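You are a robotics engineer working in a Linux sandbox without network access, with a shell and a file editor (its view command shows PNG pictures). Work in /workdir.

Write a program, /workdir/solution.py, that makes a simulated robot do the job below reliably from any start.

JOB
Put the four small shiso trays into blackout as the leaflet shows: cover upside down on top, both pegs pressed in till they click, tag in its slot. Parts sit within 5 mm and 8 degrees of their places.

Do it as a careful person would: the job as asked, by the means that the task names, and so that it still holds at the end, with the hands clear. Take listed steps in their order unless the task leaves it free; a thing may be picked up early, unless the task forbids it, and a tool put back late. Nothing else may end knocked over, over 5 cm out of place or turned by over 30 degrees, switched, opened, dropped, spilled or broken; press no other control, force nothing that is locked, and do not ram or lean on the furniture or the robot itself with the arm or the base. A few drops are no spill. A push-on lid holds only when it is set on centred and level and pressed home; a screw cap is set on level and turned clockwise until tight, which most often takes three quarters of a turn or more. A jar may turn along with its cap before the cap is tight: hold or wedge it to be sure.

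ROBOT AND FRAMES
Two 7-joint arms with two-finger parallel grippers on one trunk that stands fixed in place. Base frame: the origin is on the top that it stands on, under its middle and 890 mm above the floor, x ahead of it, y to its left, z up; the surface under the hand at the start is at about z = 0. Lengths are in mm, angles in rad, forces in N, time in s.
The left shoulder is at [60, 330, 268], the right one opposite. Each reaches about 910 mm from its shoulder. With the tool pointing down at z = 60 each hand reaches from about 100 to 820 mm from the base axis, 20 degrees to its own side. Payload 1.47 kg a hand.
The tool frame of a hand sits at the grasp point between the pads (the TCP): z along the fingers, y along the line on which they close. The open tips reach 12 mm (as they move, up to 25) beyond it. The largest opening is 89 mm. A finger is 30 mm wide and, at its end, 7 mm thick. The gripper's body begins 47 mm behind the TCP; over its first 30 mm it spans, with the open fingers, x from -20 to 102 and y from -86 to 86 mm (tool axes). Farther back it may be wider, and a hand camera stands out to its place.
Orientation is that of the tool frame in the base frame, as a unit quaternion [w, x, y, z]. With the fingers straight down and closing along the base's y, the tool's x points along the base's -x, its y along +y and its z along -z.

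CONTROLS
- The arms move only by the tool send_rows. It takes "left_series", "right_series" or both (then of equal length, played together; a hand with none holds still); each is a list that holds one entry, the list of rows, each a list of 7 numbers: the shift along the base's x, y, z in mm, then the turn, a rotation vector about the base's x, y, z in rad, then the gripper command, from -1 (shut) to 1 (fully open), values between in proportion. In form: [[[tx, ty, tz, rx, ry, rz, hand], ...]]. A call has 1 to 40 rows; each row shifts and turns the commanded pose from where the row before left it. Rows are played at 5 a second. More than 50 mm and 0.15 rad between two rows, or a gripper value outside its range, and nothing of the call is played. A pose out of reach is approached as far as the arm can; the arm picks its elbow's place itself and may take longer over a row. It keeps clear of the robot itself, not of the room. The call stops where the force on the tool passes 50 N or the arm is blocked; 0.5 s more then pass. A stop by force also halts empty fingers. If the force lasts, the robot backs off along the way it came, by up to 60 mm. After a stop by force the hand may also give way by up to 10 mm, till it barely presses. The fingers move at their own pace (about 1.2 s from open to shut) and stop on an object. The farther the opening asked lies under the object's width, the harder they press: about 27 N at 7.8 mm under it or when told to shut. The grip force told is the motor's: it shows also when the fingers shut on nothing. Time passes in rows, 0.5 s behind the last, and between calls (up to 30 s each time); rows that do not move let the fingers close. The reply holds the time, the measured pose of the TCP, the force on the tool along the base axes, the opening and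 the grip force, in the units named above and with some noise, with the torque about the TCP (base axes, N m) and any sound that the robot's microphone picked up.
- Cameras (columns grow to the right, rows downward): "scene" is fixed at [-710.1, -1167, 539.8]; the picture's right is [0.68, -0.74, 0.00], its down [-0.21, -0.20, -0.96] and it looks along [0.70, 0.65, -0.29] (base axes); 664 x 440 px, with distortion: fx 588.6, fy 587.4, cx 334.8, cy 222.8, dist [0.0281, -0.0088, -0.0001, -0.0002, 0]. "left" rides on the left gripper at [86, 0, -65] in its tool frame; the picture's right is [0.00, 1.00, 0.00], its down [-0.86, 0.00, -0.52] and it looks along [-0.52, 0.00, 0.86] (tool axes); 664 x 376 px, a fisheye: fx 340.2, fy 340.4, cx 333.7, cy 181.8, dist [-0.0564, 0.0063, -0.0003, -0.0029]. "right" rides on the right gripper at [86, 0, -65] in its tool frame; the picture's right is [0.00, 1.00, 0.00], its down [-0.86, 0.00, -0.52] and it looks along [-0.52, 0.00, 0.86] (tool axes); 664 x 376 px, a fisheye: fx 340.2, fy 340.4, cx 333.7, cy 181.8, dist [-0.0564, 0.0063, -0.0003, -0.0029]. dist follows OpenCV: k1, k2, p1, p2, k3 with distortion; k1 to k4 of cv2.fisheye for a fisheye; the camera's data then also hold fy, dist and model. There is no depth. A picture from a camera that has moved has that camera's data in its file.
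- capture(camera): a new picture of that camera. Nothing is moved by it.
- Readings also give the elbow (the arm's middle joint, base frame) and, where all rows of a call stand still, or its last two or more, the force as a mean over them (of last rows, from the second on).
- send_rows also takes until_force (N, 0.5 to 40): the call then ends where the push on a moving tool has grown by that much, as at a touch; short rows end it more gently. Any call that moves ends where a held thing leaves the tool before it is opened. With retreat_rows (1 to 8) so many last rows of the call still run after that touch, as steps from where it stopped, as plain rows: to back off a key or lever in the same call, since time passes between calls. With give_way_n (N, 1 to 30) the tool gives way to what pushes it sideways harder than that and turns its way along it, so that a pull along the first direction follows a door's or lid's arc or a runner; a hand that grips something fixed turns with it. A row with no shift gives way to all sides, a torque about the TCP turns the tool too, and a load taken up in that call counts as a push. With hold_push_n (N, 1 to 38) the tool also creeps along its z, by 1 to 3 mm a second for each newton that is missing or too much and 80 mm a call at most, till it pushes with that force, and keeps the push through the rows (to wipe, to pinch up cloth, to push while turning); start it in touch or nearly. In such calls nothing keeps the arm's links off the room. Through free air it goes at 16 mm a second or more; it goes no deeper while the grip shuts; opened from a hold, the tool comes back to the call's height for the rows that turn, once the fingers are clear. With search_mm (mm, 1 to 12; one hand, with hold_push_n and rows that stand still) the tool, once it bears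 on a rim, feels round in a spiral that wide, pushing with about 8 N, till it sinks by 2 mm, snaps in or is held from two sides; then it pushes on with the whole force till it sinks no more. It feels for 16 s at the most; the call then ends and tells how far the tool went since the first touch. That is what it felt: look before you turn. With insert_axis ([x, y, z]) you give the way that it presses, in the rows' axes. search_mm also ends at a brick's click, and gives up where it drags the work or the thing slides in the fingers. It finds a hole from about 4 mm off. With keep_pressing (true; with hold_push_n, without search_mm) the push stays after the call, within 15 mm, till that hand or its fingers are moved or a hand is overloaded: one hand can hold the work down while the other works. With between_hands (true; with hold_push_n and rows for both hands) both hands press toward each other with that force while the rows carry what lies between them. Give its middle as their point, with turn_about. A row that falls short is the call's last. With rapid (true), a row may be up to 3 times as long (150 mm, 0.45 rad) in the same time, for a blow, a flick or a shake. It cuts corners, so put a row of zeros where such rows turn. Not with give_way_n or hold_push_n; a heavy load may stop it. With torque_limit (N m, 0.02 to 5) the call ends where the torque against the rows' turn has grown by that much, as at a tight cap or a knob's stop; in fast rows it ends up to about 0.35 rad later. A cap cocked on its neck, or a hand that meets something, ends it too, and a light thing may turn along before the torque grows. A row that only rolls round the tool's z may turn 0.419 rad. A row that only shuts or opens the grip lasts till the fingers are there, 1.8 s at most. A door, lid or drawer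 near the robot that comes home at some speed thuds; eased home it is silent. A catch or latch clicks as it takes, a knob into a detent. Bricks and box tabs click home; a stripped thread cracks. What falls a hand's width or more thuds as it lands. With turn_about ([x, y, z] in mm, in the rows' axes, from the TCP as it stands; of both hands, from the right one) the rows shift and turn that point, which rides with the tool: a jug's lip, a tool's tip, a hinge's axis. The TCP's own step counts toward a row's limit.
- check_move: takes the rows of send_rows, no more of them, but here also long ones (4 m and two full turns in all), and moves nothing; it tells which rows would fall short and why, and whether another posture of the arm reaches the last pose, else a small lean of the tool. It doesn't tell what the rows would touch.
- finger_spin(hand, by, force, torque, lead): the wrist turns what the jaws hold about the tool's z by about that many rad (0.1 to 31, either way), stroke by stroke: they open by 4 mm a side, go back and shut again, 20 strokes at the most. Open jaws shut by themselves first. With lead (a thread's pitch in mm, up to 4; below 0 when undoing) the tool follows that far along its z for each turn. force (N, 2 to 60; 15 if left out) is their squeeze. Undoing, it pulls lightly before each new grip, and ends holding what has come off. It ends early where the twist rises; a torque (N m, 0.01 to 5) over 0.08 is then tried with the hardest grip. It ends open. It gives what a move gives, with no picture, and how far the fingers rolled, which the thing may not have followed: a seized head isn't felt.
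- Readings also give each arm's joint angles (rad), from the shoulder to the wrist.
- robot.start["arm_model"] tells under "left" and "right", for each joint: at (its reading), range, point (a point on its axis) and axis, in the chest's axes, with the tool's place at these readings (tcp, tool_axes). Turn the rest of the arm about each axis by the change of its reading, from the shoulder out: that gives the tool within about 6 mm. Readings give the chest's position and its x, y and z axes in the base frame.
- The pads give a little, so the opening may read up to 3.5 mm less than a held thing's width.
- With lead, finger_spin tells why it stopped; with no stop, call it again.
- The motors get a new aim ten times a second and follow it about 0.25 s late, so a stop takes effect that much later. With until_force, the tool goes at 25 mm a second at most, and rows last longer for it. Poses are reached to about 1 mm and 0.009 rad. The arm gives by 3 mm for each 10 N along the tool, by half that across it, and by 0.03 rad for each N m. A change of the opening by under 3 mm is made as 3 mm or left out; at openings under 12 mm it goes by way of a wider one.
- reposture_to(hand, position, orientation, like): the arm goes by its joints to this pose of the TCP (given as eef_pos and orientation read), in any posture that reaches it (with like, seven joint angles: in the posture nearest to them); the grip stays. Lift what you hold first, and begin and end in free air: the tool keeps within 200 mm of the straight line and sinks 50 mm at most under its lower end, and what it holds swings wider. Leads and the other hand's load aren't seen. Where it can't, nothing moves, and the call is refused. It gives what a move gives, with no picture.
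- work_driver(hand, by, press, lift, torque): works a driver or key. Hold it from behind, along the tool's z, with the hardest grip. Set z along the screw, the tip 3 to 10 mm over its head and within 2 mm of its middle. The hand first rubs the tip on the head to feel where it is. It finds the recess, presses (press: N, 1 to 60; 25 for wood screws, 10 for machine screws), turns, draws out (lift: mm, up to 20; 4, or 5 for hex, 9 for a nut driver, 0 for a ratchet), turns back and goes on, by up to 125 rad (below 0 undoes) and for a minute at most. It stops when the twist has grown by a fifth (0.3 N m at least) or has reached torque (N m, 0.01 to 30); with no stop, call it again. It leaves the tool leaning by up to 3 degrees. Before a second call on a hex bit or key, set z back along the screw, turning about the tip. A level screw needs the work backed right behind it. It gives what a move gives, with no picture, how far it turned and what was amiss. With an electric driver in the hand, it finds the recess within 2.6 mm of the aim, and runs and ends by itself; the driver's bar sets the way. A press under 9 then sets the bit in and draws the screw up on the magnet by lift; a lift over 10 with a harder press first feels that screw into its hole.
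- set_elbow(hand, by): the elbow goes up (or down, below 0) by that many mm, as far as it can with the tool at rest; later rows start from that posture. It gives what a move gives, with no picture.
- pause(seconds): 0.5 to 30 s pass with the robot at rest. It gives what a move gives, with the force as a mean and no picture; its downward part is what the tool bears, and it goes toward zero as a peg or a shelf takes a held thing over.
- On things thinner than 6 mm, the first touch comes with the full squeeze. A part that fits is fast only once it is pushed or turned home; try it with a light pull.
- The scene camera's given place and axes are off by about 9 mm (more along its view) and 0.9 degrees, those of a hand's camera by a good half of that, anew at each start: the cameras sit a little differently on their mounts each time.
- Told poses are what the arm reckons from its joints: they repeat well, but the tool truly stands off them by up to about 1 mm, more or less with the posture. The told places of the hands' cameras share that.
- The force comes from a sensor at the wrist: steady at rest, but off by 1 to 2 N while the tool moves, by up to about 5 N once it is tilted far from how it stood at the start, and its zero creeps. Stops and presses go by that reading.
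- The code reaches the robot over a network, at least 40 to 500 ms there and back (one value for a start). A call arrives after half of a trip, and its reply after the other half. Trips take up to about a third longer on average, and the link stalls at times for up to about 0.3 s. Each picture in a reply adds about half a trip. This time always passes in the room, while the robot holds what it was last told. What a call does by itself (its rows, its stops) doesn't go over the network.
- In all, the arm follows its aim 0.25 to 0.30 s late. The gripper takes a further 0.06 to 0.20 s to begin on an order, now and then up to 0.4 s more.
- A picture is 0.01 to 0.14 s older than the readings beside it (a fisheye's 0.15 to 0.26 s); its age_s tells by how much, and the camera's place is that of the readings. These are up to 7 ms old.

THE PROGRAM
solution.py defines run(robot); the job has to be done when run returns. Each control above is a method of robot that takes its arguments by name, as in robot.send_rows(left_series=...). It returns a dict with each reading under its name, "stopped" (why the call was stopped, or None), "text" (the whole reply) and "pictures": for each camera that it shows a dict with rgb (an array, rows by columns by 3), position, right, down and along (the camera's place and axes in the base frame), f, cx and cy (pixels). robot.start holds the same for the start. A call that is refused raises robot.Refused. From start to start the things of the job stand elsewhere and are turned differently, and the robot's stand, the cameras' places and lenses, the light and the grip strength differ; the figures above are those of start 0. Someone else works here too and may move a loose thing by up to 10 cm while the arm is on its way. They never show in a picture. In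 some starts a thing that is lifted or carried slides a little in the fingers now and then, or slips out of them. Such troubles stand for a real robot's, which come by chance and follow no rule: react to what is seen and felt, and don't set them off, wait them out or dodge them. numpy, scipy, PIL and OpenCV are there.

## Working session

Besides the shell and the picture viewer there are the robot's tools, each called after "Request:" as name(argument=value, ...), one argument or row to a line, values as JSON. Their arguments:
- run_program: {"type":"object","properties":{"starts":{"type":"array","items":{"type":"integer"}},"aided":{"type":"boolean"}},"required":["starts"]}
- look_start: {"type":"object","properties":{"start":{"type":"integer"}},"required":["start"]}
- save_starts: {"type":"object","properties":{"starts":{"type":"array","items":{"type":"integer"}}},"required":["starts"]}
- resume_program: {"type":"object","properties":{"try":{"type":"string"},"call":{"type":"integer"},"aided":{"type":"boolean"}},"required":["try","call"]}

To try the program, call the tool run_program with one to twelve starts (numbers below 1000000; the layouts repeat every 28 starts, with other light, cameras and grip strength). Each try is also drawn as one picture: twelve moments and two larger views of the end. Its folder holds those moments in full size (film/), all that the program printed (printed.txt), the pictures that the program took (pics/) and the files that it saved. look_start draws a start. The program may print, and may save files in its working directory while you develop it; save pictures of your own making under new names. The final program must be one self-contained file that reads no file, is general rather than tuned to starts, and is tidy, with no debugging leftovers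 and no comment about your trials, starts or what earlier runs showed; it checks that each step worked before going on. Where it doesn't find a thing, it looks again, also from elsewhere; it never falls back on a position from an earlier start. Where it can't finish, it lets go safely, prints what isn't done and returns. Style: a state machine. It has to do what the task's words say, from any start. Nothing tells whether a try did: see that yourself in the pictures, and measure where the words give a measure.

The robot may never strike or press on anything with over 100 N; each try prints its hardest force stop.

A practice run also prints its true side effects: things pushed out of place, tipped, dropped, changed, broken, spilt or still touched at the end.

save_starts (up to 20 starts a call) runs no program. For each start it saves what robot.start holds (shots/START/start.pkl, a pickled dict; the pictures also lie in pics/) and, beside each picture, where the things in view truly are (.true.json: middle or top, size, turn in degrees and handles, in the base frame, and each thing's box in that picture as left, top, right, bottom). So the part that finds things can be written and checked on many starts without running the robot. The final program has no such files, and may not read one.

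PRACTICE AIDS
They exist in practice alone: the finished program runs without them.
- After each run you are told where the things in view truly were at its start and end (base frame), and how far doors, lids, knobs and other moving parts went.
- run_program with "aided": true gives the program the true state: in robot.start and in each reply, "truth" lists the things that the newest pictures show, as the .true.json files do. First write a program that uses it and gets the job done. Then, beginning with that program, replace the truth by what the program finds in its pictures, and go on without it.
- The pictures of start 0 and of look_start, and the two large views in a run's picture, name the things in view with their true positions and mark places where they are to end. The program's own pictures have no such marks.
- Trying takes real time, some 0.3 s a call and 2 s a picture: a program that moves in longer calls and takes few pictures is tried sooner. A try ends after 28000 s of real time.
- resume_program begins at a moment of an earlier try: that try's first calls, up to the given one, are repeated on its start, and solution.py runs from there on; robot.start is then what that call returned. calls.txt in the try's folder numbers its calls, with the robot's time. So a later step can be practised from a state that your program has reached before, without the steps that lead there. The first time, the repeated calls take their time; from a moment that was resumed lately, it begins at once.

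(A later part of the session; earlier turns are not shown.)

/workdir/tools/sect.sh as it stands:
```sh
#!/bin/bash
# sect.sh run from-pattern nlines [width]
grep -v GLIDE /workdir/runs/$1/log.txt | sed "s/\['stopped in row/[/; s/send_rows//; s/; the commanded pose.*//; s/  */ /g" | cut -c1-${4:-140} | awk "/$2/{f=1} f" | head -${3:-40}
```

```bash
cd /workdir && tools/sect.sh 046_start68 '== lay_cover' 75 170 | grep -v "^ plan .* 0\.[0-9] tilt"
```

```text
== lay_cover cover 406.7
 reposture_to left 413.2 [452.7, 141.1, 384.7] F [-0.2, 0.1, -1.0] w 88.3 ['head pan, tilt: [-0.346, 1.115]']
 reposture_to left 414.7 [468.4, 494.1, 408.3] F [-0.4, 0.5, -0.6] w 88.3 ['head pan, tilt: [-0.346, 1.115]']
 reposture_to left 416.3 [231.5, 784.9, 337.4] F [-0.2, 0.3, 0.2] w 88.3 ['head pan, tilt: [-0.346, 1.115]']
 right 417.7 [233.4, -783.4, 337.5] F [-0.5, -0.5, -0.4] w 39.6 ['head pan, tilt: [-0.346, 1.115]']
 reposture_to right 419.2 [217.5, -723.6, 380.2] F [0.0, -0.3, -0.4] w 39.6 ['head pan, tilt: [-0.346, 1.115]']
 reposture_to right 420.8 [234.3, -686.4, 333.9] F [-0.4, -0.4, -0.9] w 39.6 ['head pan, tilt: [-0.346, 1.115]']
 reposture_to right 422.3 [242.0, -669.4, 231.9] F [-0.2, -0.6, -0.6] w 39.6 ['head pan, tilt: [-0.346, 1.115]']
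 reposture_to right 423.8 [239.6, -651.2, 124.5] F [-0.7, -0.3, -0.7] w 39.6 ['head pan, tilt: [-0.346, 1.115]']
 plan right 4.2 tilt 55 args [1.0, -0.35, 0.0, 0.96, 1.0, 0.0, 0.0, 0.0]
 see 32 cover [289.4, -515.7, 48.3] yaw 160 tilt 0 ERR [-0.7, -0.8, 0.3] ttilt 0 moved 0.5
 right 427.8 [238.7, -651.0, 86.2] F [-0.1, -0.4, -0.6] w 39.6 ['head pan, tilt: [-0.346, 1.115]']
 right 429.2 [239.8, -651.5, 86.3] F [-0.2, -0.5, -0.6] w 39.6 ['head pan, tilt: [-0.346, 1.115]']
 right 5 431.4 [239.2, -651.2, 60.5] F [-0.3, 0.0, -0.3] w 39.6 ['head pan, tilt: [-0.346, 1.115]']
 right 433.4 [239.2, -651.3, 60.6] F [-0.2, 0.0, -0.3] w 25.9 ['head pan, tilt: [-0.346, 1.115]']
 right 440.0 [299.1, -487.6, 331.7] F [-0.3, -0.4, -0.8] w 0.0 ['head pan, tilt: [-0.346, 1.115]', 'stopped in row 30 (right hand): the held thing left the tool
lay_cover: stopped in row 30 (right hand): the held thing left the tool
== recover cover 440.0
 right 442.0 [299.0, -487.6, 331.6] F [-0.5, -0.4, -0.6] w 40.1 ['head pan, tilt: [-0.346, 1.115]']
 right 443.9 [298.8, -487.2, 396.9] F [-0.4, -0.5, -0.7] w 40.1 ['head pan, tilt: [-0.346, 1.115]']
== find_again cover 443.9
 reposture_to left 445.0 [233.6, 784.0, 337.9] F [0.0, 0.3, 0.3] w 88.3 ['head pan, tilt: [-0.346, 1.115]']
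 right 447.2 [298.8, -487.2, 396.7] F [-0.4, -0.7, -0.9] w 88.3 ['head pan, tilt: [-0.346, 1.115]']
 reposture_to right 448.6 [336.3, -401.2, 303.4] F [-0.4, -0.6, -0.8] w 88.3 ['head pan, tilt: [-0.346, 1.115]']
 reposture_to right 450.1 [337.2, -332.7, 227.7] F [0.2, -0.9, -0.6] w 88.3 ['head pan, tilt: [-0.346, 1.115]']
 right 451.5 [338.5, -332.2, 227.7] F [-0.4, -0.5, -0.6] w 88.3 ['head pan, tilt: [-0.346, 1.115]']
 reposture_to left 454.6 [233.9, 783.8, 337.8] F [-0.2, 0.4, 0.3] w 88.3 ['head pan, tilt: [-0.346, 1.115]']
 reposture_to right 456.7 [392.9, -329.4, 233.9] F [-0.5, -0.5, -0.7] w 88.3 ['head pan, tilt: [-0.346, 1.115]']
 reposture_to right 458.8 [447.1, -373.6, 203.3] F [-0.2, -0.5, -0.6] w 88.3 ['head pan, tilt: [-0.346, 1.115]']
 right 460.2 [446.1, -373.1, 203.4] F [-0.1, -0.6, -0.4] w 88.3 ['head pan, tilt: [-0.346, 1.115]']
 reposture_to left 463.8 [233.8, 783.8, 337.8] F [-0.2, 0.2, 0.1] w 88.3 ['head pan, tilt: [-0.346, 1.115]']
 reposture_to right 465.6 [502.6, -535.7, 260.4] F [-0.1, -0.6, -0.6] w 88.3 ['head pan, tilt: [-0.346, 1.115]']
 reposture_to right 467.1 [525.4, -589.6, 338.1] F [-0.5, -0.7, -0.6] w 88.3 ['head pan, tilt: [-0.346, 1.115]']
 reposture_to right 468.7 [502.0, -547.9, 347.8] F [0.1, -1.0, 0.3] w 88.3 ['head pan, tilt: [-0.346, 1.115]']
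 reposture_to right 470.3 [405.0, -471.6, 275.6] F [-0.2, -0.7, -0.9] w 88.3 ['head pan, tilt: [-0.346, 1.115]']
 reposture_to right 472.0 [229.6, -399.5, 203.8] F [-0.7, -0.6, -0.4] w 88.3 ['head pan, tilt: [-0.346, 1.115]']
 right 473.4 [230.6, -400.1, 203.6] F [-0.5, -0.6, -0.7] w 88.3 ['head pan, tilt: [-0.346, 1.115]']
 reposture_to left 477.6 [233.9, 783.8, 337.8] F [-0.1, 0.1, 0.0] w 88.3 ['head pan, tilt: [-0.346, 1.115]']
 reposture_to right 479.2 [399.7, -485.5, 281.6] F [-0.3, -0.3, -0.8] w 88.3 ['head pan, tilt: [-0.346, 1.115]']
 reposture_to right 481.1 [467.2, -596.7, 352.5] F [-0.1, -0.8, -0.1] w 88.3 ['head pan, tilt: [-0.346, 1.115]']
 reposture_to right 482.7 [456.2, -667.6, 331.0] F [-0.3, -0.5, -0.8] w 88.3 ['head pan, tilt: [-0.346, 1.115]']
 reposture_to right 484.4 [424.3, -622.2, 247.3] F [-0.6, -0.5, -1.0] w 88.3 ['head pan, tilt: [-0.346, 1.115]']
 reposture_to right 486.0 [412.8, -462.6, 203.5] F [-0.5, -0.8, -0.5] w 88.3 ['head pan, tilt: [-0.346, 1.115]']
 reposture_to left 490.5 [233.7, 783.9, 337.8] F [-0.3, 0.1, 0.0] w 88.3 ['head pan, tilt: [-0.346, 1.115]']
 reposture_to right 492.3 [396.8, -355.8, 203.8] F [-0.3, -0.9, -0.8] w 88.3 ['head pan, tilt: [-0.346, 1.115]']
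 reposture_to right 494.0 [361.9, -275.7, 203.5] F [-0.7, -1.0, -0.8] w 88.3 ['head pan, tilt: [-0.346, 1.115]']
 right 495.4 [362.6, -277.5, 203.5] F [-0.6, -0.7, -0.9] w 88.3 ['head pan, tilt: [-0.346, 1.115]']
 reposture_to left 500.4 [233.9, 783.8, 337.8] F [-0.3, 0.0, 0.0] w 88.3 ['head pan, tilt: [-0.346, 1.115]']
 reposture_to right 502.5 [359.7, -389.8, 206.0] F [-0.6, -0.8, -0.6] w 88.3 ['head pan, tilt: [-0.346, 1.115]']
 reposture_to right 504.6 [320.6, -490.5, 202.9] F [-0.5, -0.2, -1.1] w 88.3 ['head pan, tilt: [-0.346, 1.115]']
 right 506.0 [320.7, -490.9, 204.1] F [-0.3, -0.6, -0.6] w 88.3 ['head pan, tilt: [-0.346, 1.115]']
 reposture_to right 512.5 [305.6, -626.4, 316.2] F [-0.4, -0.8, -1.0] w 88.3 ['head pan, tilt: [-0.346, 1.115]']
 reposture_to right 514.8 [233.4, -784.1, 337.4] F [-0.2, -0.6, -0.6] w 88.3 ['head pan, tilt: [-0.346, 1.115]']
 reposture_to left 516.3 [193.0, 752.9, 463.5] F [-0.3, -0.1, 0.4] w 88.3 ['head pan, tilt: [-0.346, 1.115]']
 reposture_to left 518.5 [211.2, 713.8, 512.8] F [0.2, -0.3, 0.6] w 88.3 ['head pan, tilt: [-0.346, 1.115]']
 reposture_to left 520.0 [253.6, 704.6, 490.5] F [0.2, -0.2, 0.7] w 88.3 ['head pan, tilt: [-0.346, 1.115]']
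 reposture_to left 521.5 [277.8, 723.9, 429.0] F [0.0, -0.5, 0.3] w 88.3 ['head pan, tilt: [-0.346, 1.115]']
 reposture_to left 523.2 [269.4, 750.9, 374.6] F [0.1, -0.7, -0.4] w 88.3 ['head pan, tilt: [-0.346, 1.115]']
 left 524.6 [270.7, 750.4, 374.6] F [0.0, -0.7, -0.5] w 88.3 ['head pan, tilt: [-0.346, 1.115]']
 reposture_to right 527.3 [233.4, -784.0, 337.8] F [-0.3, -0.5, -0.6] w 88.3 ['head pan, tilt: [-0.346, 1.115]']
 reposture_to left 528.5 [301.4, 694.5, 382.7] F [0.1, -0.6, -0.7] w 88.3 ['head pan, tilt: [-0.346, 1.115]']
 reposture_to left 529.8 [329.4, 630.2, 374.4] F [-0.1, -0.5, -0.7] w 88.3 ['head pan, tilt: [-0.346, 1.115]']
 left 531.2 [330.2, 630.4, 375.2] F [-0.1, -0.1, -0.7] w 88.3 ['head pan, tilt: [-0.346, 1.115]']
 reposture_to right 533.9 [233.4, -784.0, 337.6] F [-0.5, -0.5, -0.8] w 88.3 ['head pan, tilt: [-0.346, 1.115]']
 reposture_to left 536.0 [358.2, 577.8, 369.7] F [0.0, -0.5, -0.1] w 88.3 ['head pan, tilt: [-0.346, 1.115]']
 reposture_to left 538.1 [376.4, 526.0, 367.4] F [0.7, -0.6, 0.1] w 88.3 ['head pan, tilt: [-0.346, 1.115]']
 reposture_to left 540.2 [386.5, 476.9, 367.5] F [0.4, -0.6, 0.7] w 88.3 ['head pan, tilt: [-0.346, 1.115]']
```

View /workdir/runs/046_start68/film.png

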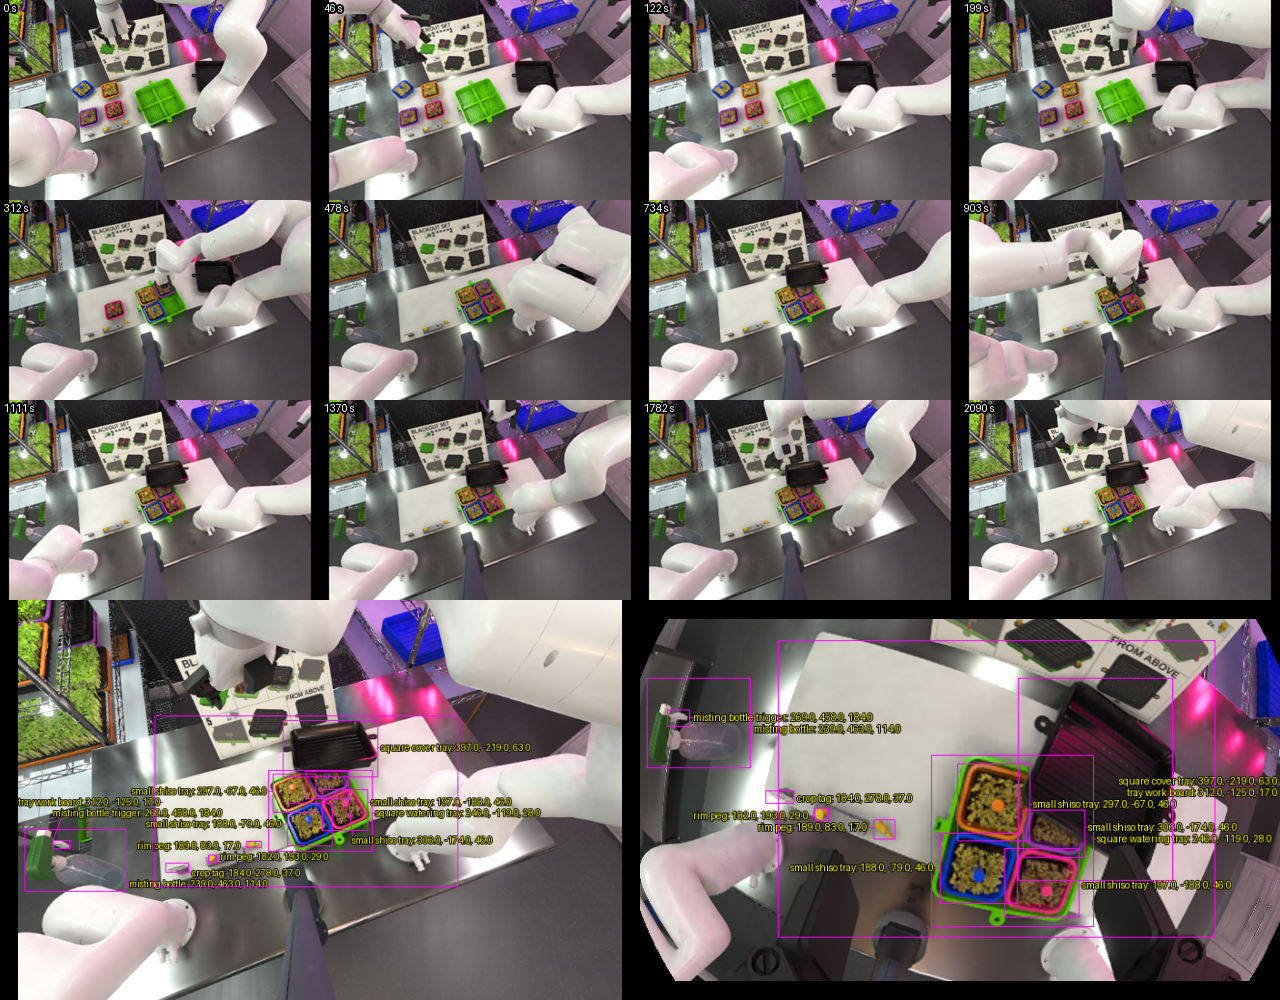

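```bash
cd /workdir && tools/sect.sh 046_start73 '== lay_cover' 40 170 | grep -v "^ plan .* 0\.[0-9] tilt"
```

```text
== lay_cover cover 399.1
 plan right 2.5 tilt 55 args [1.0, 0.52, 0.0, 0.96, -1.0, 0.0, 0.17, 0.0]
 see 33 cover [243.4, -68.8, 48.0] yaw -96 tilt 0 ERR [-0.6, -0.7, 0.0] ttilt 0 moved 0.4
 right 5 429.6 [386.5, -84.0, 59.2] F [-0.5, 0.4, -0.5] w 39.6 []
 right 442.5 [199.7, -64.8, 385.9] F [0.0, 0.5, 0.5] w 0.0 [ 3 (right hand): the held thing left the tool
lay_cover: stopped in row 3 (right hand): the held thing left the tool
== recover cover 442.5
== find_again cover 446.3
 plan left 1.0 tilt 15 args [4.71, 0.17]
 found 49 False 0.23 1233 cover
== find_again cover 612.6
```

View /workdir/runs/046_start73/film.png

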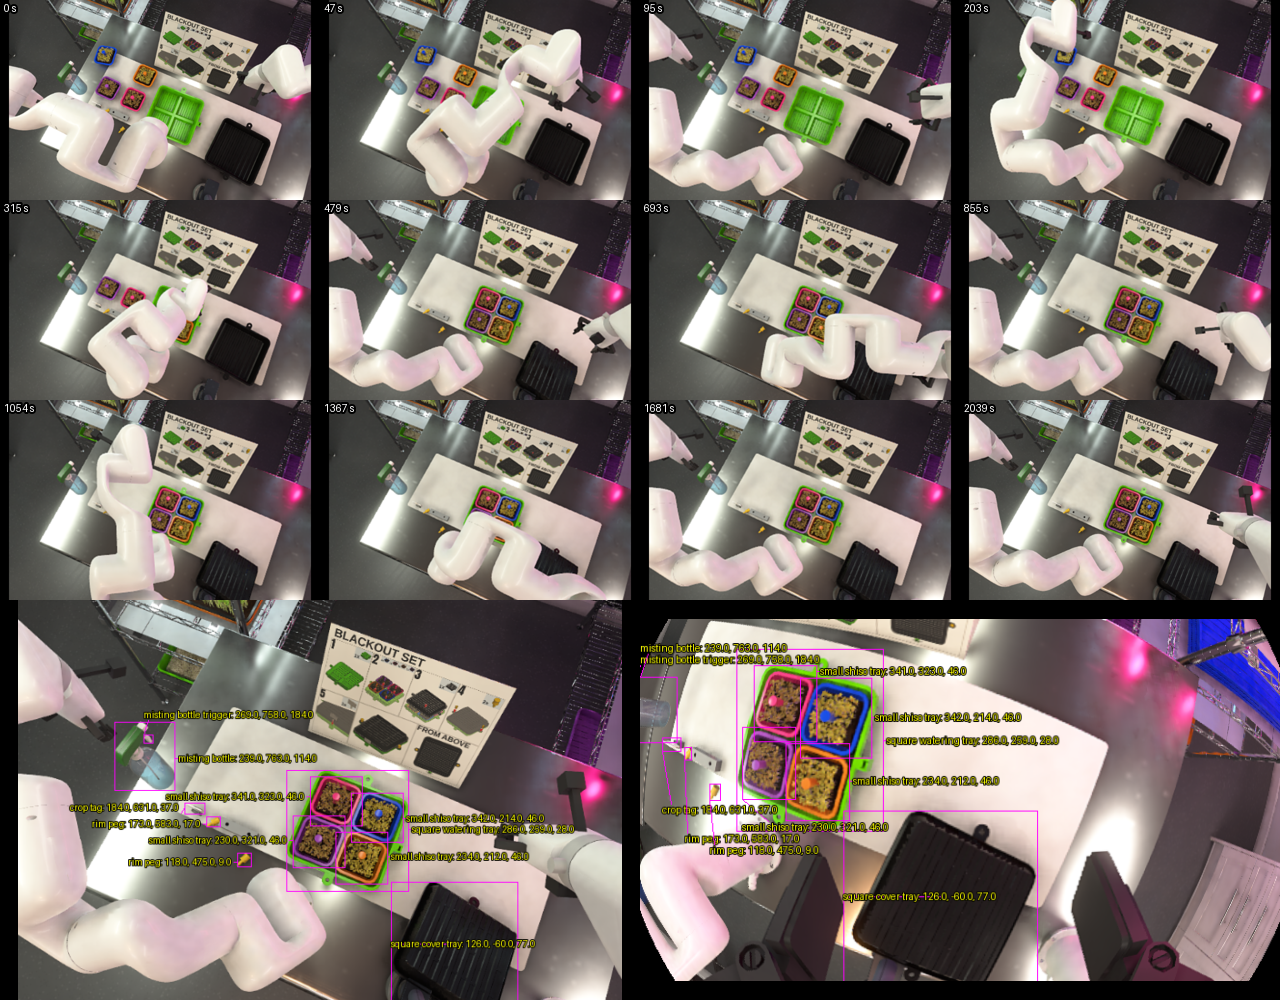

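```bash
cd /workdir && wc -l src/*.py && cat src/a_head.py
```

```text
   135 src/a_head.py
   395 src/b_arm.py
   247 src/c_parts.py
   120 src/d_shapes.py
   456 src/e_eyes.py
   328 src/f_plans.py
   430 src/g_job.py
  2111 total
"""Blackout set: four shiso trays into the watering tray, the cover upside down on top,
two pegs pressed home and the crop tag in its slot.

Lengths are in mm and angles in rad. A pose is a pair (position, rotation matrix) in the base frame.
"""
import collections
import functools
import itertools

import cv2
import numpy as np
from scipy.linalg import block_diag
from scipy.optimize import minimize
from scipy.spatial import ConvexHull
from scipy.spatial.transform import Rotation

DEG = np.pi / 180
X, Y, Z = np.eye(3)
DOWN = np.diag([-1.0, 1.0, -1.0])
SIDES = ("left", "right")


class Trouble(Exception):
    """A step did not work; the state machine decides how to go on."""


class Unreachable(Trouble):
    """No clear way was found for a move."""


class Slipped(Trouble):
    """A held thing left the fingers."""


class Moved(Trouble):
    """A thing is not where the plan expected it."""


# ---------------------------------------------------------------- geometry

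def vec(*values):
    return np.array(values, float)


def unit(v):
    return v / np.linalg.norm(v, axis=-1, keepdims=True)


def turn(rotvec):
    return Rotation.from_rotvec(rotvec).as_matrix()


def rotvec(matrix):
    return Rotation.from_matrix(matrix).as_rotvec()


def heading(angle):
    return vec(np.cos(angle), np.sin(angle), 0)


def bearing(v):
    return np.arctan2(v[1], v[0])


def wrap(angle, period=2 * np.pi):
    return (angle + period / 2) % period - period / 2


def tool_axes(along, closing):
    """Tool orientation whose fingers point `along` and close along `closing`."""
    z = unit(along)
    y = unit(closing - z * (closing @ z))
    return np.column_stack([np.cross(y, z), y, z])


def pointing_down(yaw):
    return turn(Z * yaw) @ DOWN


def compose(a, b):
    return a[0] + a[1] @ b[0], a[1] @ b[1]


def inverse(a):
    return -a[1].T @ a[0], a[1].T


def shifted(pose, offset):
    return pose[0] + offset, pose[1]


def backed(pose, distance):
    """A tool pose drawn back along the fingers."""
    return pose[0] - pose[1][:, 2] * distance, pose[1]


def at_height(pose, z):
    return vec(pose[0][0], pose[0][1], z), pose[1]


def level(position, yaw):
    return np.array(position, float), turn(Z * yaw)


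def yaw_of(pose):
    return bearing(pose[1][:, 0])


def between(a, b, fraction):
    return a[0] + (b[0] - a[0]) * fraction, turn(rotvec(b[1] @ a[1].T) * fraction) @ a[1]


def pieces(a, b, step, angle):
    """How many even steps lead from one pose to the other."""
    return int(np.ceil(max(1, np.linalg.norm(b[0] - a[0]) / step, np.linalg.norm(rotvec(b[1] @ a[1].T)) / angle)))


def apart(a, b):
    """How far two poses differ, with 0.01 rad counted as a millimetre."""
    return max(np.linalg.norm(a[0] - b[0]), 100 * np.linalg.norm(rotvec(a[1] @ b[1].T)))


class Box:
    """An obstacle: a box with rounded edges."""

    def __init__(self, centre, size, radius=0.0, axes=np.eye(3)):
        self.centre, self.size, self.radius, self.axes = vec(*centre), vec(*size), radius, axes
        self.half = np.maximum(self.size / 2 - radius, 0)

    def placed(self, pose):
        return Box(pose[0] + pose[1] @ self.centre, self.size, self.radius, pose[1] @ self.axes)

    def distance(self, points):
        d = np.abs((points - self.centre) @ self.axes) - self.half
        return np.linalg.norm(np.maximum(d, 0), axis=-1) + np.minimum(d.max(-1), 0) - self.radius
```

```bash
cd /workdir && cat src/g_job.py
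```

```text
# ---------------------------------------------------------------- the job

MOST_TRIES, MOST_TROUBLES = 9, 30
DRAG_REACH, DRAG_DEPTH = 60.0, 5.0
ROUND_HOPS = [Z * 0] + [heading(angle * DEG) * r for r, step in ((2.3, 60), (1.2, 120), (4.4, 40), (3.2, 90)) for angle in range(0, 360, step)]
SLOT_HOPS = [vec(x, y, 0) for y in (0, 2, -2, 4, -4) for x in (0, 1.3, -1.3, 2.6, -2.6)]
ALL_ROUND, ASLANT = range(0, 360, 45), (50, 40, 25)
# Views of the left hand, mirrored for the right one: x, y, azimuth of the camera.
OVERVIEW = [(270, 700, 180), (330, 580, 180), (350, 420, 90), (330, 180, 180), (350, 0, -90)]


class Job:
    """The state machine: each state does one step, checks it and returns the next state."""

    def __init__(self, robot):
        self.link, self.scene = Link(robot), Scene(unseen=level([0, 0, 0], 0))
        self.planner, self.eyes = Planner(self.link, self.scene), Eyes(self.link, self.scene)
        self.tries, self.views = collections.Counter(), []
        self.done = set()   # the steps that were checked and found done
        self.lost = set()   # things that are not where the scene has them
        self.set_in = {}    # the pegs that wait to be pressed, with the end of the tray at which each stands
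        self.part = None    # the part that is being worked on
        self.plan = None    # the plan within whose path a hand is
        self.pairs = []     # the ways to take a small part and set it down
        self.grasp = None   # the tool's pose in the frame of the held part
        self.trail = []     # poses and postures that lead back to where the held part was taken

    def run(self):
        state, troubles = self.raise_hands, 0
        while state:
            try:
                state = state()
            except Trouble as trouble:
                print(f"{state.__name__}: {trouble}")
                troubles += 1
                if isinstance(trouble, Slipped) and self.trail:
                    self.note_drop()
                if state == self.give_up:
                    return
                state = self.give_up if troubles > MOST_TROUBLES else self.choose if isinstance(trouble, Moved) else self.recover

    # ------------------------------------------------------------ states

    def raise_hands(self):
        for arm in self.planner.arms:
            arm.move(at_height(arm.pose, max(arm.pose[0][2], 360)))
        return self.survey

    def survey(self):
        """Looks over the whole top with both hands, from other sides too if need be, and finds the large things."""
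        for attempt in range(3):
            self.views += self.overview(attempt)
            missing = self.eyes.survey(self.views)
            if not missing:
                break
        if set(missing) & {"board", *PARTS}:
            print("Not found:", ", ".join(missing))
            return self.give_up
        del self.scene["unseen"]
        self.scene["tag"] = self.scene.holder()
        return self.calibrate

    def calibrate(self):
        """Each hand sees the same thing from near by and from several sides, which shows how its camera sits."""
        for arm in self.planner.arms:
            distances = {name: np.linalg.norm((self.scene[name][0] - arm.chain.base)[:2]) for name in ("tray", *SEATS, "cover")}
            name = min(distances, key=lambda name: abs(distances[name] - 350) - 150 * (name == "tray"))
            for azimuth in (0, 120, 240):
                self.views += self.shoot([arm], self.scene[name][0], 240, range(azimuth, azimuth + 80, 25), (12, 25, 0))
        self.eyes.calibrate(self.views)
        self.lost |= set(self.eyes.discover(PEGS, self.views))
        self.done.add("survey")
        return self.choose

    def choose(self):
        """The first step of the leaflet that is not done; before that, what is missed has to be found."""
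        steps = [("survey", self.calibrate if "tag" in self.scene else self.survey)] + [(colour, self.seat_pot) for colour in SEATS]
        steps += [("pots", self.check_pots), ("cover", self.lay_cover)]
        steps += [(name, self.press_peg) for name in self.set_in] + [(name, self.place_peg) for name in PEGS]
        steps += [("tag", self.place_tag), ("all", self.check_all)]
        steps = [(name, self.find_again) for name in PARTS if name in self.lost] + [step for step in steps if step[0] not in self.done]
        if not steps:
            return self.finish
        self.part, state = steps[0]
        self.tries[steps[0]] += 1
        return state if self.tries[steps[0]] <= MOST_TRIES else self.give_up

    def find_again(self):
        """Seeks a missed part from above its last place and from all round that, then all over the top."""
        name, eyes, views = self.part, self.eyes, []
        place, attempt = at_height(self.scene.get(name, self.scene.rack(1)), BOARD_TOP + 15)[0], self.tries[name, self.find_again]
        sides = [([attempt * 25 + k * 144 + a for a in (0, 20, -20)], (45, 30, 15)) for k in range(5)]
        for azimuths, slants in [(ALL_ROUND, (0, 13, 25)), *sides]:
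            views += self.shoot(self.planner.arms, place, 300, azimuths, slants)
            seen = eyes.search(name, views, place[:2], (260, 260))
            if merit(seen) > GOOD:
                break
        else:
            if merit(seen) < FAIR[kind(name)]:
                seen = eyes.search(name, views + self.overview(attempt))
        if eyes.accept(name, seen):
            self.lost.discard(name)
        return self.choose

    def seat_pot(self):
        colour = self.part
        if self.scene.seated(colour):
            return self.judge(True)
        plan = self.enter(self.planner.pot(colour))
        arm, path = plan.arm, self.take(plan)
        self.carry(path[2], step=25)
        self.carry(*path[3:5])
        target = self.aim(plan, 5, "tray")
        self.carry(shifted(target, Z * 13), step=20, within=0.5)
        arm.feel(shifted(target, -Z * 3), 3, step=2)
        self.scene[colour] = compose(arm.pose, inverse(self.grasp))
        self.release()
        self.look(arm, "tray", colour)
        return self.judge(self.scene.seated(colour))

    def check_pots(self):
        self.examine("tray", *SEATS)
        self.done -= {colour for colour in SEATS if colour in self.lost or not self.scene.seated(colour)}
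        return self.judge(self.done >= set(SEATS))

    def lay_cover(self):
        if self.scene.covered(DRAG_REACH):
            return self.judge(True)
        lay_downs = self.planner.lay_downs()
        plans = self.planner.cover(lay_downs)
        if not plans and stands(self.scene["cover"]):
            return self.shift_cover
        plan = self.enter(plans)
        arm, path = plan.arm, self.take(plan)
        self.carry(*path[2:RAISED + 1], step=20, angle=0.08)
        self.carry(*path[RAISED + 1:TRIPPED], step=25, angle=0.1)
        lift = Z * self.gauge_hang(arm, path[TRIPPED])
        self.carry(shifted(path[TRIPPED], lift))
        self.trail = []
        arm.move(*(shifted(pose, lift) for pose in path[TRIPPED + 1:-2]), between(path[-3], path[-2], 0.75), step=15, angle=0.06)
        arm.feel(shifted(path[-2], -Z * 3), 4, step=2)
        self.scene["cover"] = compose(arm.pose, inverse(ear_grasp(plan.choice.arguments[5] - 90 * DEG, plan.choice.arguments[0])))
        self.release()
        self.examine("cover")
        self.examine("cover", "tray", slants=ASLANT)
        self.examine("cover", "tray")
        return self.judge(self.scene.covered(DRAG_REACH))

    def shift_cover(self):
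        plan = self.enter(self.planner.cover_shift(self.planner.lay_downs()))
        arm, path = plan.arm, self.take(plan)
        self.carry(*path[2:5], step=20, angle=0.08)
        self.carry(shifted(path[5], Z * 15), step=15)
        arm.feel(shifted(path[5], -Z * 3), 4, step=2)
        self.scene["cover"] = compose(path[5], inverse(self.grasp))
        self.release()
        self.examine("cover")
        return self.choose

    def place_peg(self):
        scene, loose = self.scene, [name for name in PEGS if name not in self.done]
        holes, racks = ([(name, functools.partial(place, end)) for name in loose for end in (1, -1) if scene.peg_in(place(end)) in (None, name)]
                        for place in (scene.hole, scene.rack))
        return self.stand_up(holes, self.peg_to_tray, racks, self.peg_to_rack)

    def place_tag(self):
        if self.scene.tagged():
            return self.judge(True)
        return self.stand_up([("tag", self.scene.slot)], self.insert_tag, [("tag", self.scene.holder)], self.insert_tag)

    def stand_up(self, goals, to_goal, rests, to_rest):
        """Chooses how a small part gets to its goal: straight, or by way of another spot on the board or of the place in which it is kept.

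        Goals and rests are pairs (part, function that gives the pose); of standing parts, the one that is harder to place goes first."""
        scene, planner = self.scene, self.planner
        direct = [(name, pairs) for name, goal in goals if (pairs := planner.upright(name, goal))]
        direct.sort(key=lambda way: -cost_of(way[1][0]) if stands(scene[way[0]]) else cost_of(way[1][0]))
        if not direct or not stands(scene[direct[0][0]]) and cost_of(direct[0][1][0]) > EASY:
            for places, ways, state in ((goals, planner.shift, self.shift_part), (rests, planner.upright, to_rest), (rests, planner.shift, self.shift_part)):
                for self.part, place in places:
                    self.pairs = [] if self.part in PEGS and stands(scene[self.part]) else ways(self.part, place)
                    if self.pairs:
                        return state
        if not direct:
            raise Unreachable(f"no way to take {self.part}")
        self.part, self.pairs = direct[0]
        return to_goal

    def shift_part(self):
        place = self.fetch()
        self.carry(shifted(place.path[1], Z * 12), step=20)
        place.arm.feel(shifted(place.path[1], -Z * 4), 3, step=2)
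        self.scene[self.part] = compose(place.path[1], inverse(self.grasp))
        self.release()
        self.look(place.arm, self.part)
        return self.choose

    def peg_to_rack(self):
        place = self.fetch()
        self.seek(shifted(self.aim(place, 1, "board"), Z * (SHANK_LENGTH - PEG_PROUD)), SHANK_LENGTH - 2, ROUND_HOPS)
        self.release()
        self.look(place.arm, self.part)
        return self.choose

    def peg_to_tray(self):
        """Puts the peg's point into the cover's hole, draws that over the tray's hole and lets the peg in."""
        name, place = self.part, self.fetch()
        end = min((1, -1), key=lambda end: np.linalg.norm(self.scene.hole(end)[0] - place.path[1][0]))
        rim = shifted(self.aim(place, 1, "cover", "tray"), Z * (SHANK_LENGTH - EAR_THICK - PEG_PROUD))
        if not self.scene.covered(DRAG_REACH):
            self.done -= set() if self.done & set(PEGS) else {"cover"}
            raise Trouble("the cover is out of place")
        offset = self.scene.cover_hole(end) - self.scene.hole(end)[0]
        hop = self.seek(shifted(rim, offset + Z * EAR_THICK), DRAG_DEPTH + np.clip(offset[2], 0, 4), ROUND_HOPS)
        rim, bulge = shifted(rim, hop / 2), self.scene.hole(end)[1][:, 0] * (offset @ offset) / (16 * HOLE)
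        drawn = at_height(rim, max(rim[0][2] + 1.5, place.arm.pose[0][2]))
        place.arm.move(shifted(between(place.arm.pose, drawn, 0.5), bulge), drawn, step=5)
        self.seek(rim, 7.5, ROUND_HOPS)
        self.set_in[name] = end
        self.release()
        self.look(place.arm, "cover", "tray", name)
        return self.choose

    def press_peg(self):
        name, end = self.part, self.set_in.pop(self.part)
        if self.scene.peg_in(self.scene.hole(end)) != name or self.scene.misfit(end) > 7:
            return self.choose
        plan = self.enter(self.planner.press(name, end))
        arm, home = plan.arm, plan.path[1]
        arm.move(shifted(home, Z * 18), step=20, within=0.5)
        touched = arm.feel(shifted(home, -Z * 3), 3, step=1.5)
        proud = arm.pose[0][2] - home[0][2]
        if touched and (proud < 2.5 or proud < 11 and arm.press(24)):
            self.done.add(name)
            self.scene[name] = self.scene.hole(end)
        self.release()
        self.look(arm, "cover", "tray", name)
        return self.choose

    def insert_tag(self):
        """Lets the tag into the tray's slot, or into its holder on the way there."""
        place = self.fetch()
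        arm, home = place.arm, self.aim(place, 1, "tray", "board")
        self.seek(shifted(home, Z * STEM_LENGTH), STEM_LENGTH + 1, [self.scene["tag"][1] @ hop for hop in SLOT_HOPS])
        if arm.pose[0][2] > home[0][2] + 2:
            arm.feel(at_height(arm.pose, home[0][2] - 1), 8, step=1.5)
        self.scene["tag"] = self.scene.resting("tag", self.scene["tag"])
        self.release()
        self.look(arm, "tray", "tag")
        return self.judge(self.scene.tagged())

    def check_all(self):
        scene = self.scene
        self.examine("cover", "tray", *PEGS, slants=ASLANT)
        in_place = {scene.peg_in(scene.hole(1)), scene.peg_in(scene.hole(-1)), scene.tagged() and "tag"} - self.lost
        self.done -= {*PEGS, "tag"} - in_place
        return self.judge(scene.covered(5) and self.done >= {"tag", *PEGS})

    def recover(self):
        """Puts back what is held, draws the hand away and looks for the part again."""
        self.let_go()
        if "survey" in self.done and self.part not in self.lost:
            self.examine(self.part if self.part in self.scene else "tray")
        return self.choose

    def finish(self):
        for arm in self.planner.arms:
            self.park(arm)
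        print("The blackout set is complete.")

    def give_up(self):
        print("Not done:", ", ".join(name for name in (*SEATS, "cover", *PEGS, "tag") if name not in self.done) or "the last check")
        self.let_go()

    # ------------------------------------------------------------ moves that the states share

    def judge(self, worked):
        if worked and self.part not in self.lost:
            self.done.add(self.part)
        return self.choose

    def note_drop(self):
        """The part that left the fingers is to be sought under the hand."""
        pose = compose(self.plan.arm.pose, inverse(self.grasp))
        self.scene[self.part] = pose if kind(self.part) in SMALL else self.scene.resting(self.part, pose)
        self.lost.add(self.part)
        self.trail = []

    def park(self, arm):
        arm.reposture(PARKED, self.scene.obstacles())

    def enter(self, plans):
        """Parks the other arm and brings a hand to the beginning of the first plan that it can get to."""
        for plan in plans[:5]:
            arm = plan.arm
            try:
                if not self.trail:
                    self.plan = None
                    self.park(arm.other)
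                    if abs(arm.asked - plan.opening) > 3:
                        arm.grip(plan.opening)
                arm.reposture(plan.entry, self.scene.obstacles(*([self.part] if self.trail else [])))
                arm.move(plan.path[0])
            except Unreachable as reason:
                print(reason)
                continue
            self.plan = plan
            return plan
        raise Unreachable(f"no clear way for {self.part}")

    def shoot(self, arms, target, distance, azimuths, slants):
        """A list with a view of a point, or an empty one if no hand gets there."""
        plans = self.planner.view(arms, target, distance, azimuths, slants)
        return [self.eyes.picture(self.enter(plans).arm)] if plans else []

    def overview(self, attempt):
        """Views that cover the top, from other sides at each attempt."""
        return [view for arm, side in zip(self.planner.arms, (1, -1)) for x, y, azimuth in OVERVIEW
                for view in self.shoot([arm], vec(x, y * side, 0), 470, [azimuth * side + attempt * 70 + a for a in (0, 20, -20)], (0, 10))]

    def look(self, arm, *names):
        """Brings the scene up to date from where a hand is; tells whether all in view is about where it was."""
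        before = dict(self.scene)
        missed = self.eyes.review(arm, names, self.part if self.trail else None)
        self.lost |= (missed & set(PARTS)) - ({"tray", *SEATS} if self.scene.covered(DRAG_REACH) else set())
        self.scene.update({colour: self.scene.seat(colour) for colour in SEATS if colour in self.done and colour not in names})
        return not self.lost & set(names) and all(np.linalg.norm(self.scene[name][0] - before[name][0]) < 20 for name in before)

    def examine(self, *names, slants=(0, 13, 25)):
        """Looks at things from above the first of them."""
        self.look(self.enter(self.planner.view(self.planner.arms, self.scene[names[0]][0], 330, ALL_ROUND, slants)).arm, *names)

    def take(self, plan):
        """Looks at the part once more and grips it; returns the path as it then is."""
        arm = plan.arm
        if not self.look(arm, *["board"] * (self.part == "tag"), self.part):
            raise Moved("something is not where it was")
        path = plan.renewed()
        arm.move(path[0], shifted(path[1], Z * 25), within=0.5)
        width = plan.opening - PLAY[kind(self.part)]
        blocked = arm.feel(path[1], 5, step=5) and arm.miss(path[1]) > 3
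        if blocked or not max(1.2, (HEAD_WIDTH if self.part in PEGS else width) - 3.5) < arm.grip(0) < width + 3.5:
            self.lost.add(self.part)
            raise Trouble(f"the fingers {'met something above' if blocked else 'missed'} {self.part}, {arm.opening:.0f} mm apart")
        self.grasp = compose(inverse(self.scene[self.part]), path[1])
        arm.load = placed(LOADS[kind(self.part)], inverse(self.grasp))
        self.trail = [path[1]]
        return path

    def carry(self, *poses, **pace):
        self.plan.arm.move(*poses, **pace)
        self.trail += poses

    def fetch(self):
        """Takes a small part and brings it over its goal; returns the plan for setting it down."""
        pick = self.enter(list(dict.fromkeys(pick for pick, _ in self.pairs)))
        self.carry(self.take(pick)[2], step=15)
        self.trail.append(pick.arm.posture)
        place = self.enter([place for first, place in self.pairs if first is pick])
        self.trail.append(place.path[0])
        return place

    def watch(self, arm, *names):
        """Looks at how the held part lies in the hand, and at the named things."""
        self.scene[self.part] = compose(arm.pose, inverse(self.grasp))
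        self.look(arm, *names)
        self.grasp = compose(inverse(self.scene[self.part]), arm.pose)

    def aim(self, plan, index, *names):
        """Looks at the held part and its goal; returns the pose of that index, corrected for how the part lies in the hand."""
        planned = self.grasp
        self.watch(plan.arm, *names)
        target = compose(compose(plan.choice()[index], inverse(planned)), self.grasp)
        if apart(target, plan.path[index]) > 30 or self.lost & set(names):
            raise Trouble(f"{self.part} or its goal has moved")
        return target

    def seek(self, rim, depth, hops):
        """Lets the held part into a hole, `depth` below the pose in which its end is level with the rim.

        Where it bears on the rim it tries beside that; returns the hop that let it in."""
        arm = self.plan.arm
        if arm.pose[0][2] > rim[0][2] + 20:
            self.carry(shifted(rim, Z * 12), step=20)
            if arm.feel(shifted(rim, Z * 2), 3, step=3):
                rim = at_height(rim, arm.pose[0][2])
        for hop in hops:
            arm.move(shifted(rim, hop + Z * 1.5), within=0.6)
            arm.feel(shifted(rim, hop - Z * depth), 5, step=1.5)
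            if arm.pose[0][2] < rim[0][2] - min(depth / 2, 4):
                self.scene[self.part] = compose(arm.pose, inverse(self.grasp))
                return hop
            arm.move(shifted(rim, hop + Z * 1.5))
        raise Trouble(f"{self.part} does not find its hole")

    def gauge_hang(self, arm, trip):
        """Touches the top with the hanging cover's lower ear; tells by how much the hand has to stay above its plan."""
        if not arm.feel(shifted(trip, -Z * 52), 3, step=5):
            raise Trouble("the cover does not reach the top")
        gaps = arm.pose[0][2] - trip[0][2] + (self.scene["tray"][0][2] - TRIP_OVERLAP - vec(BOARD_TOP, 0)) - 1.2
        return float(np.clip(min(gaps, key=abs), -4, 4))

    def release(self):
        arm, self.trail = self.plan.arm, []
        arm.load = NO_LOAD
        arm.grip(self.plan.opening)
        arm.move(shifted(arm.pose, Z * READY), step=25)

    def let_go(self):
        """Takes a held part back the way it came, then opens the hand and lifts it."""
        if not self.plan:
            return
        arm = self.plan.arm
        while self.trail:
            station = self.trail.pop()
            if not self.trail:
                arm.feel(station, 4, step=5)
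                self.scene[self.part] = compose(arm.pose, inverse(self.grasp))
            elif isinstance(station, np.ndarray):
                arm.reposture(station, self.scene.obstacles(self.part))
            else:
                arm.move(station, step=25, angle=0.1)
        self.release()
        self.plan = None


def run(robot):
    Job(robot).run()
```

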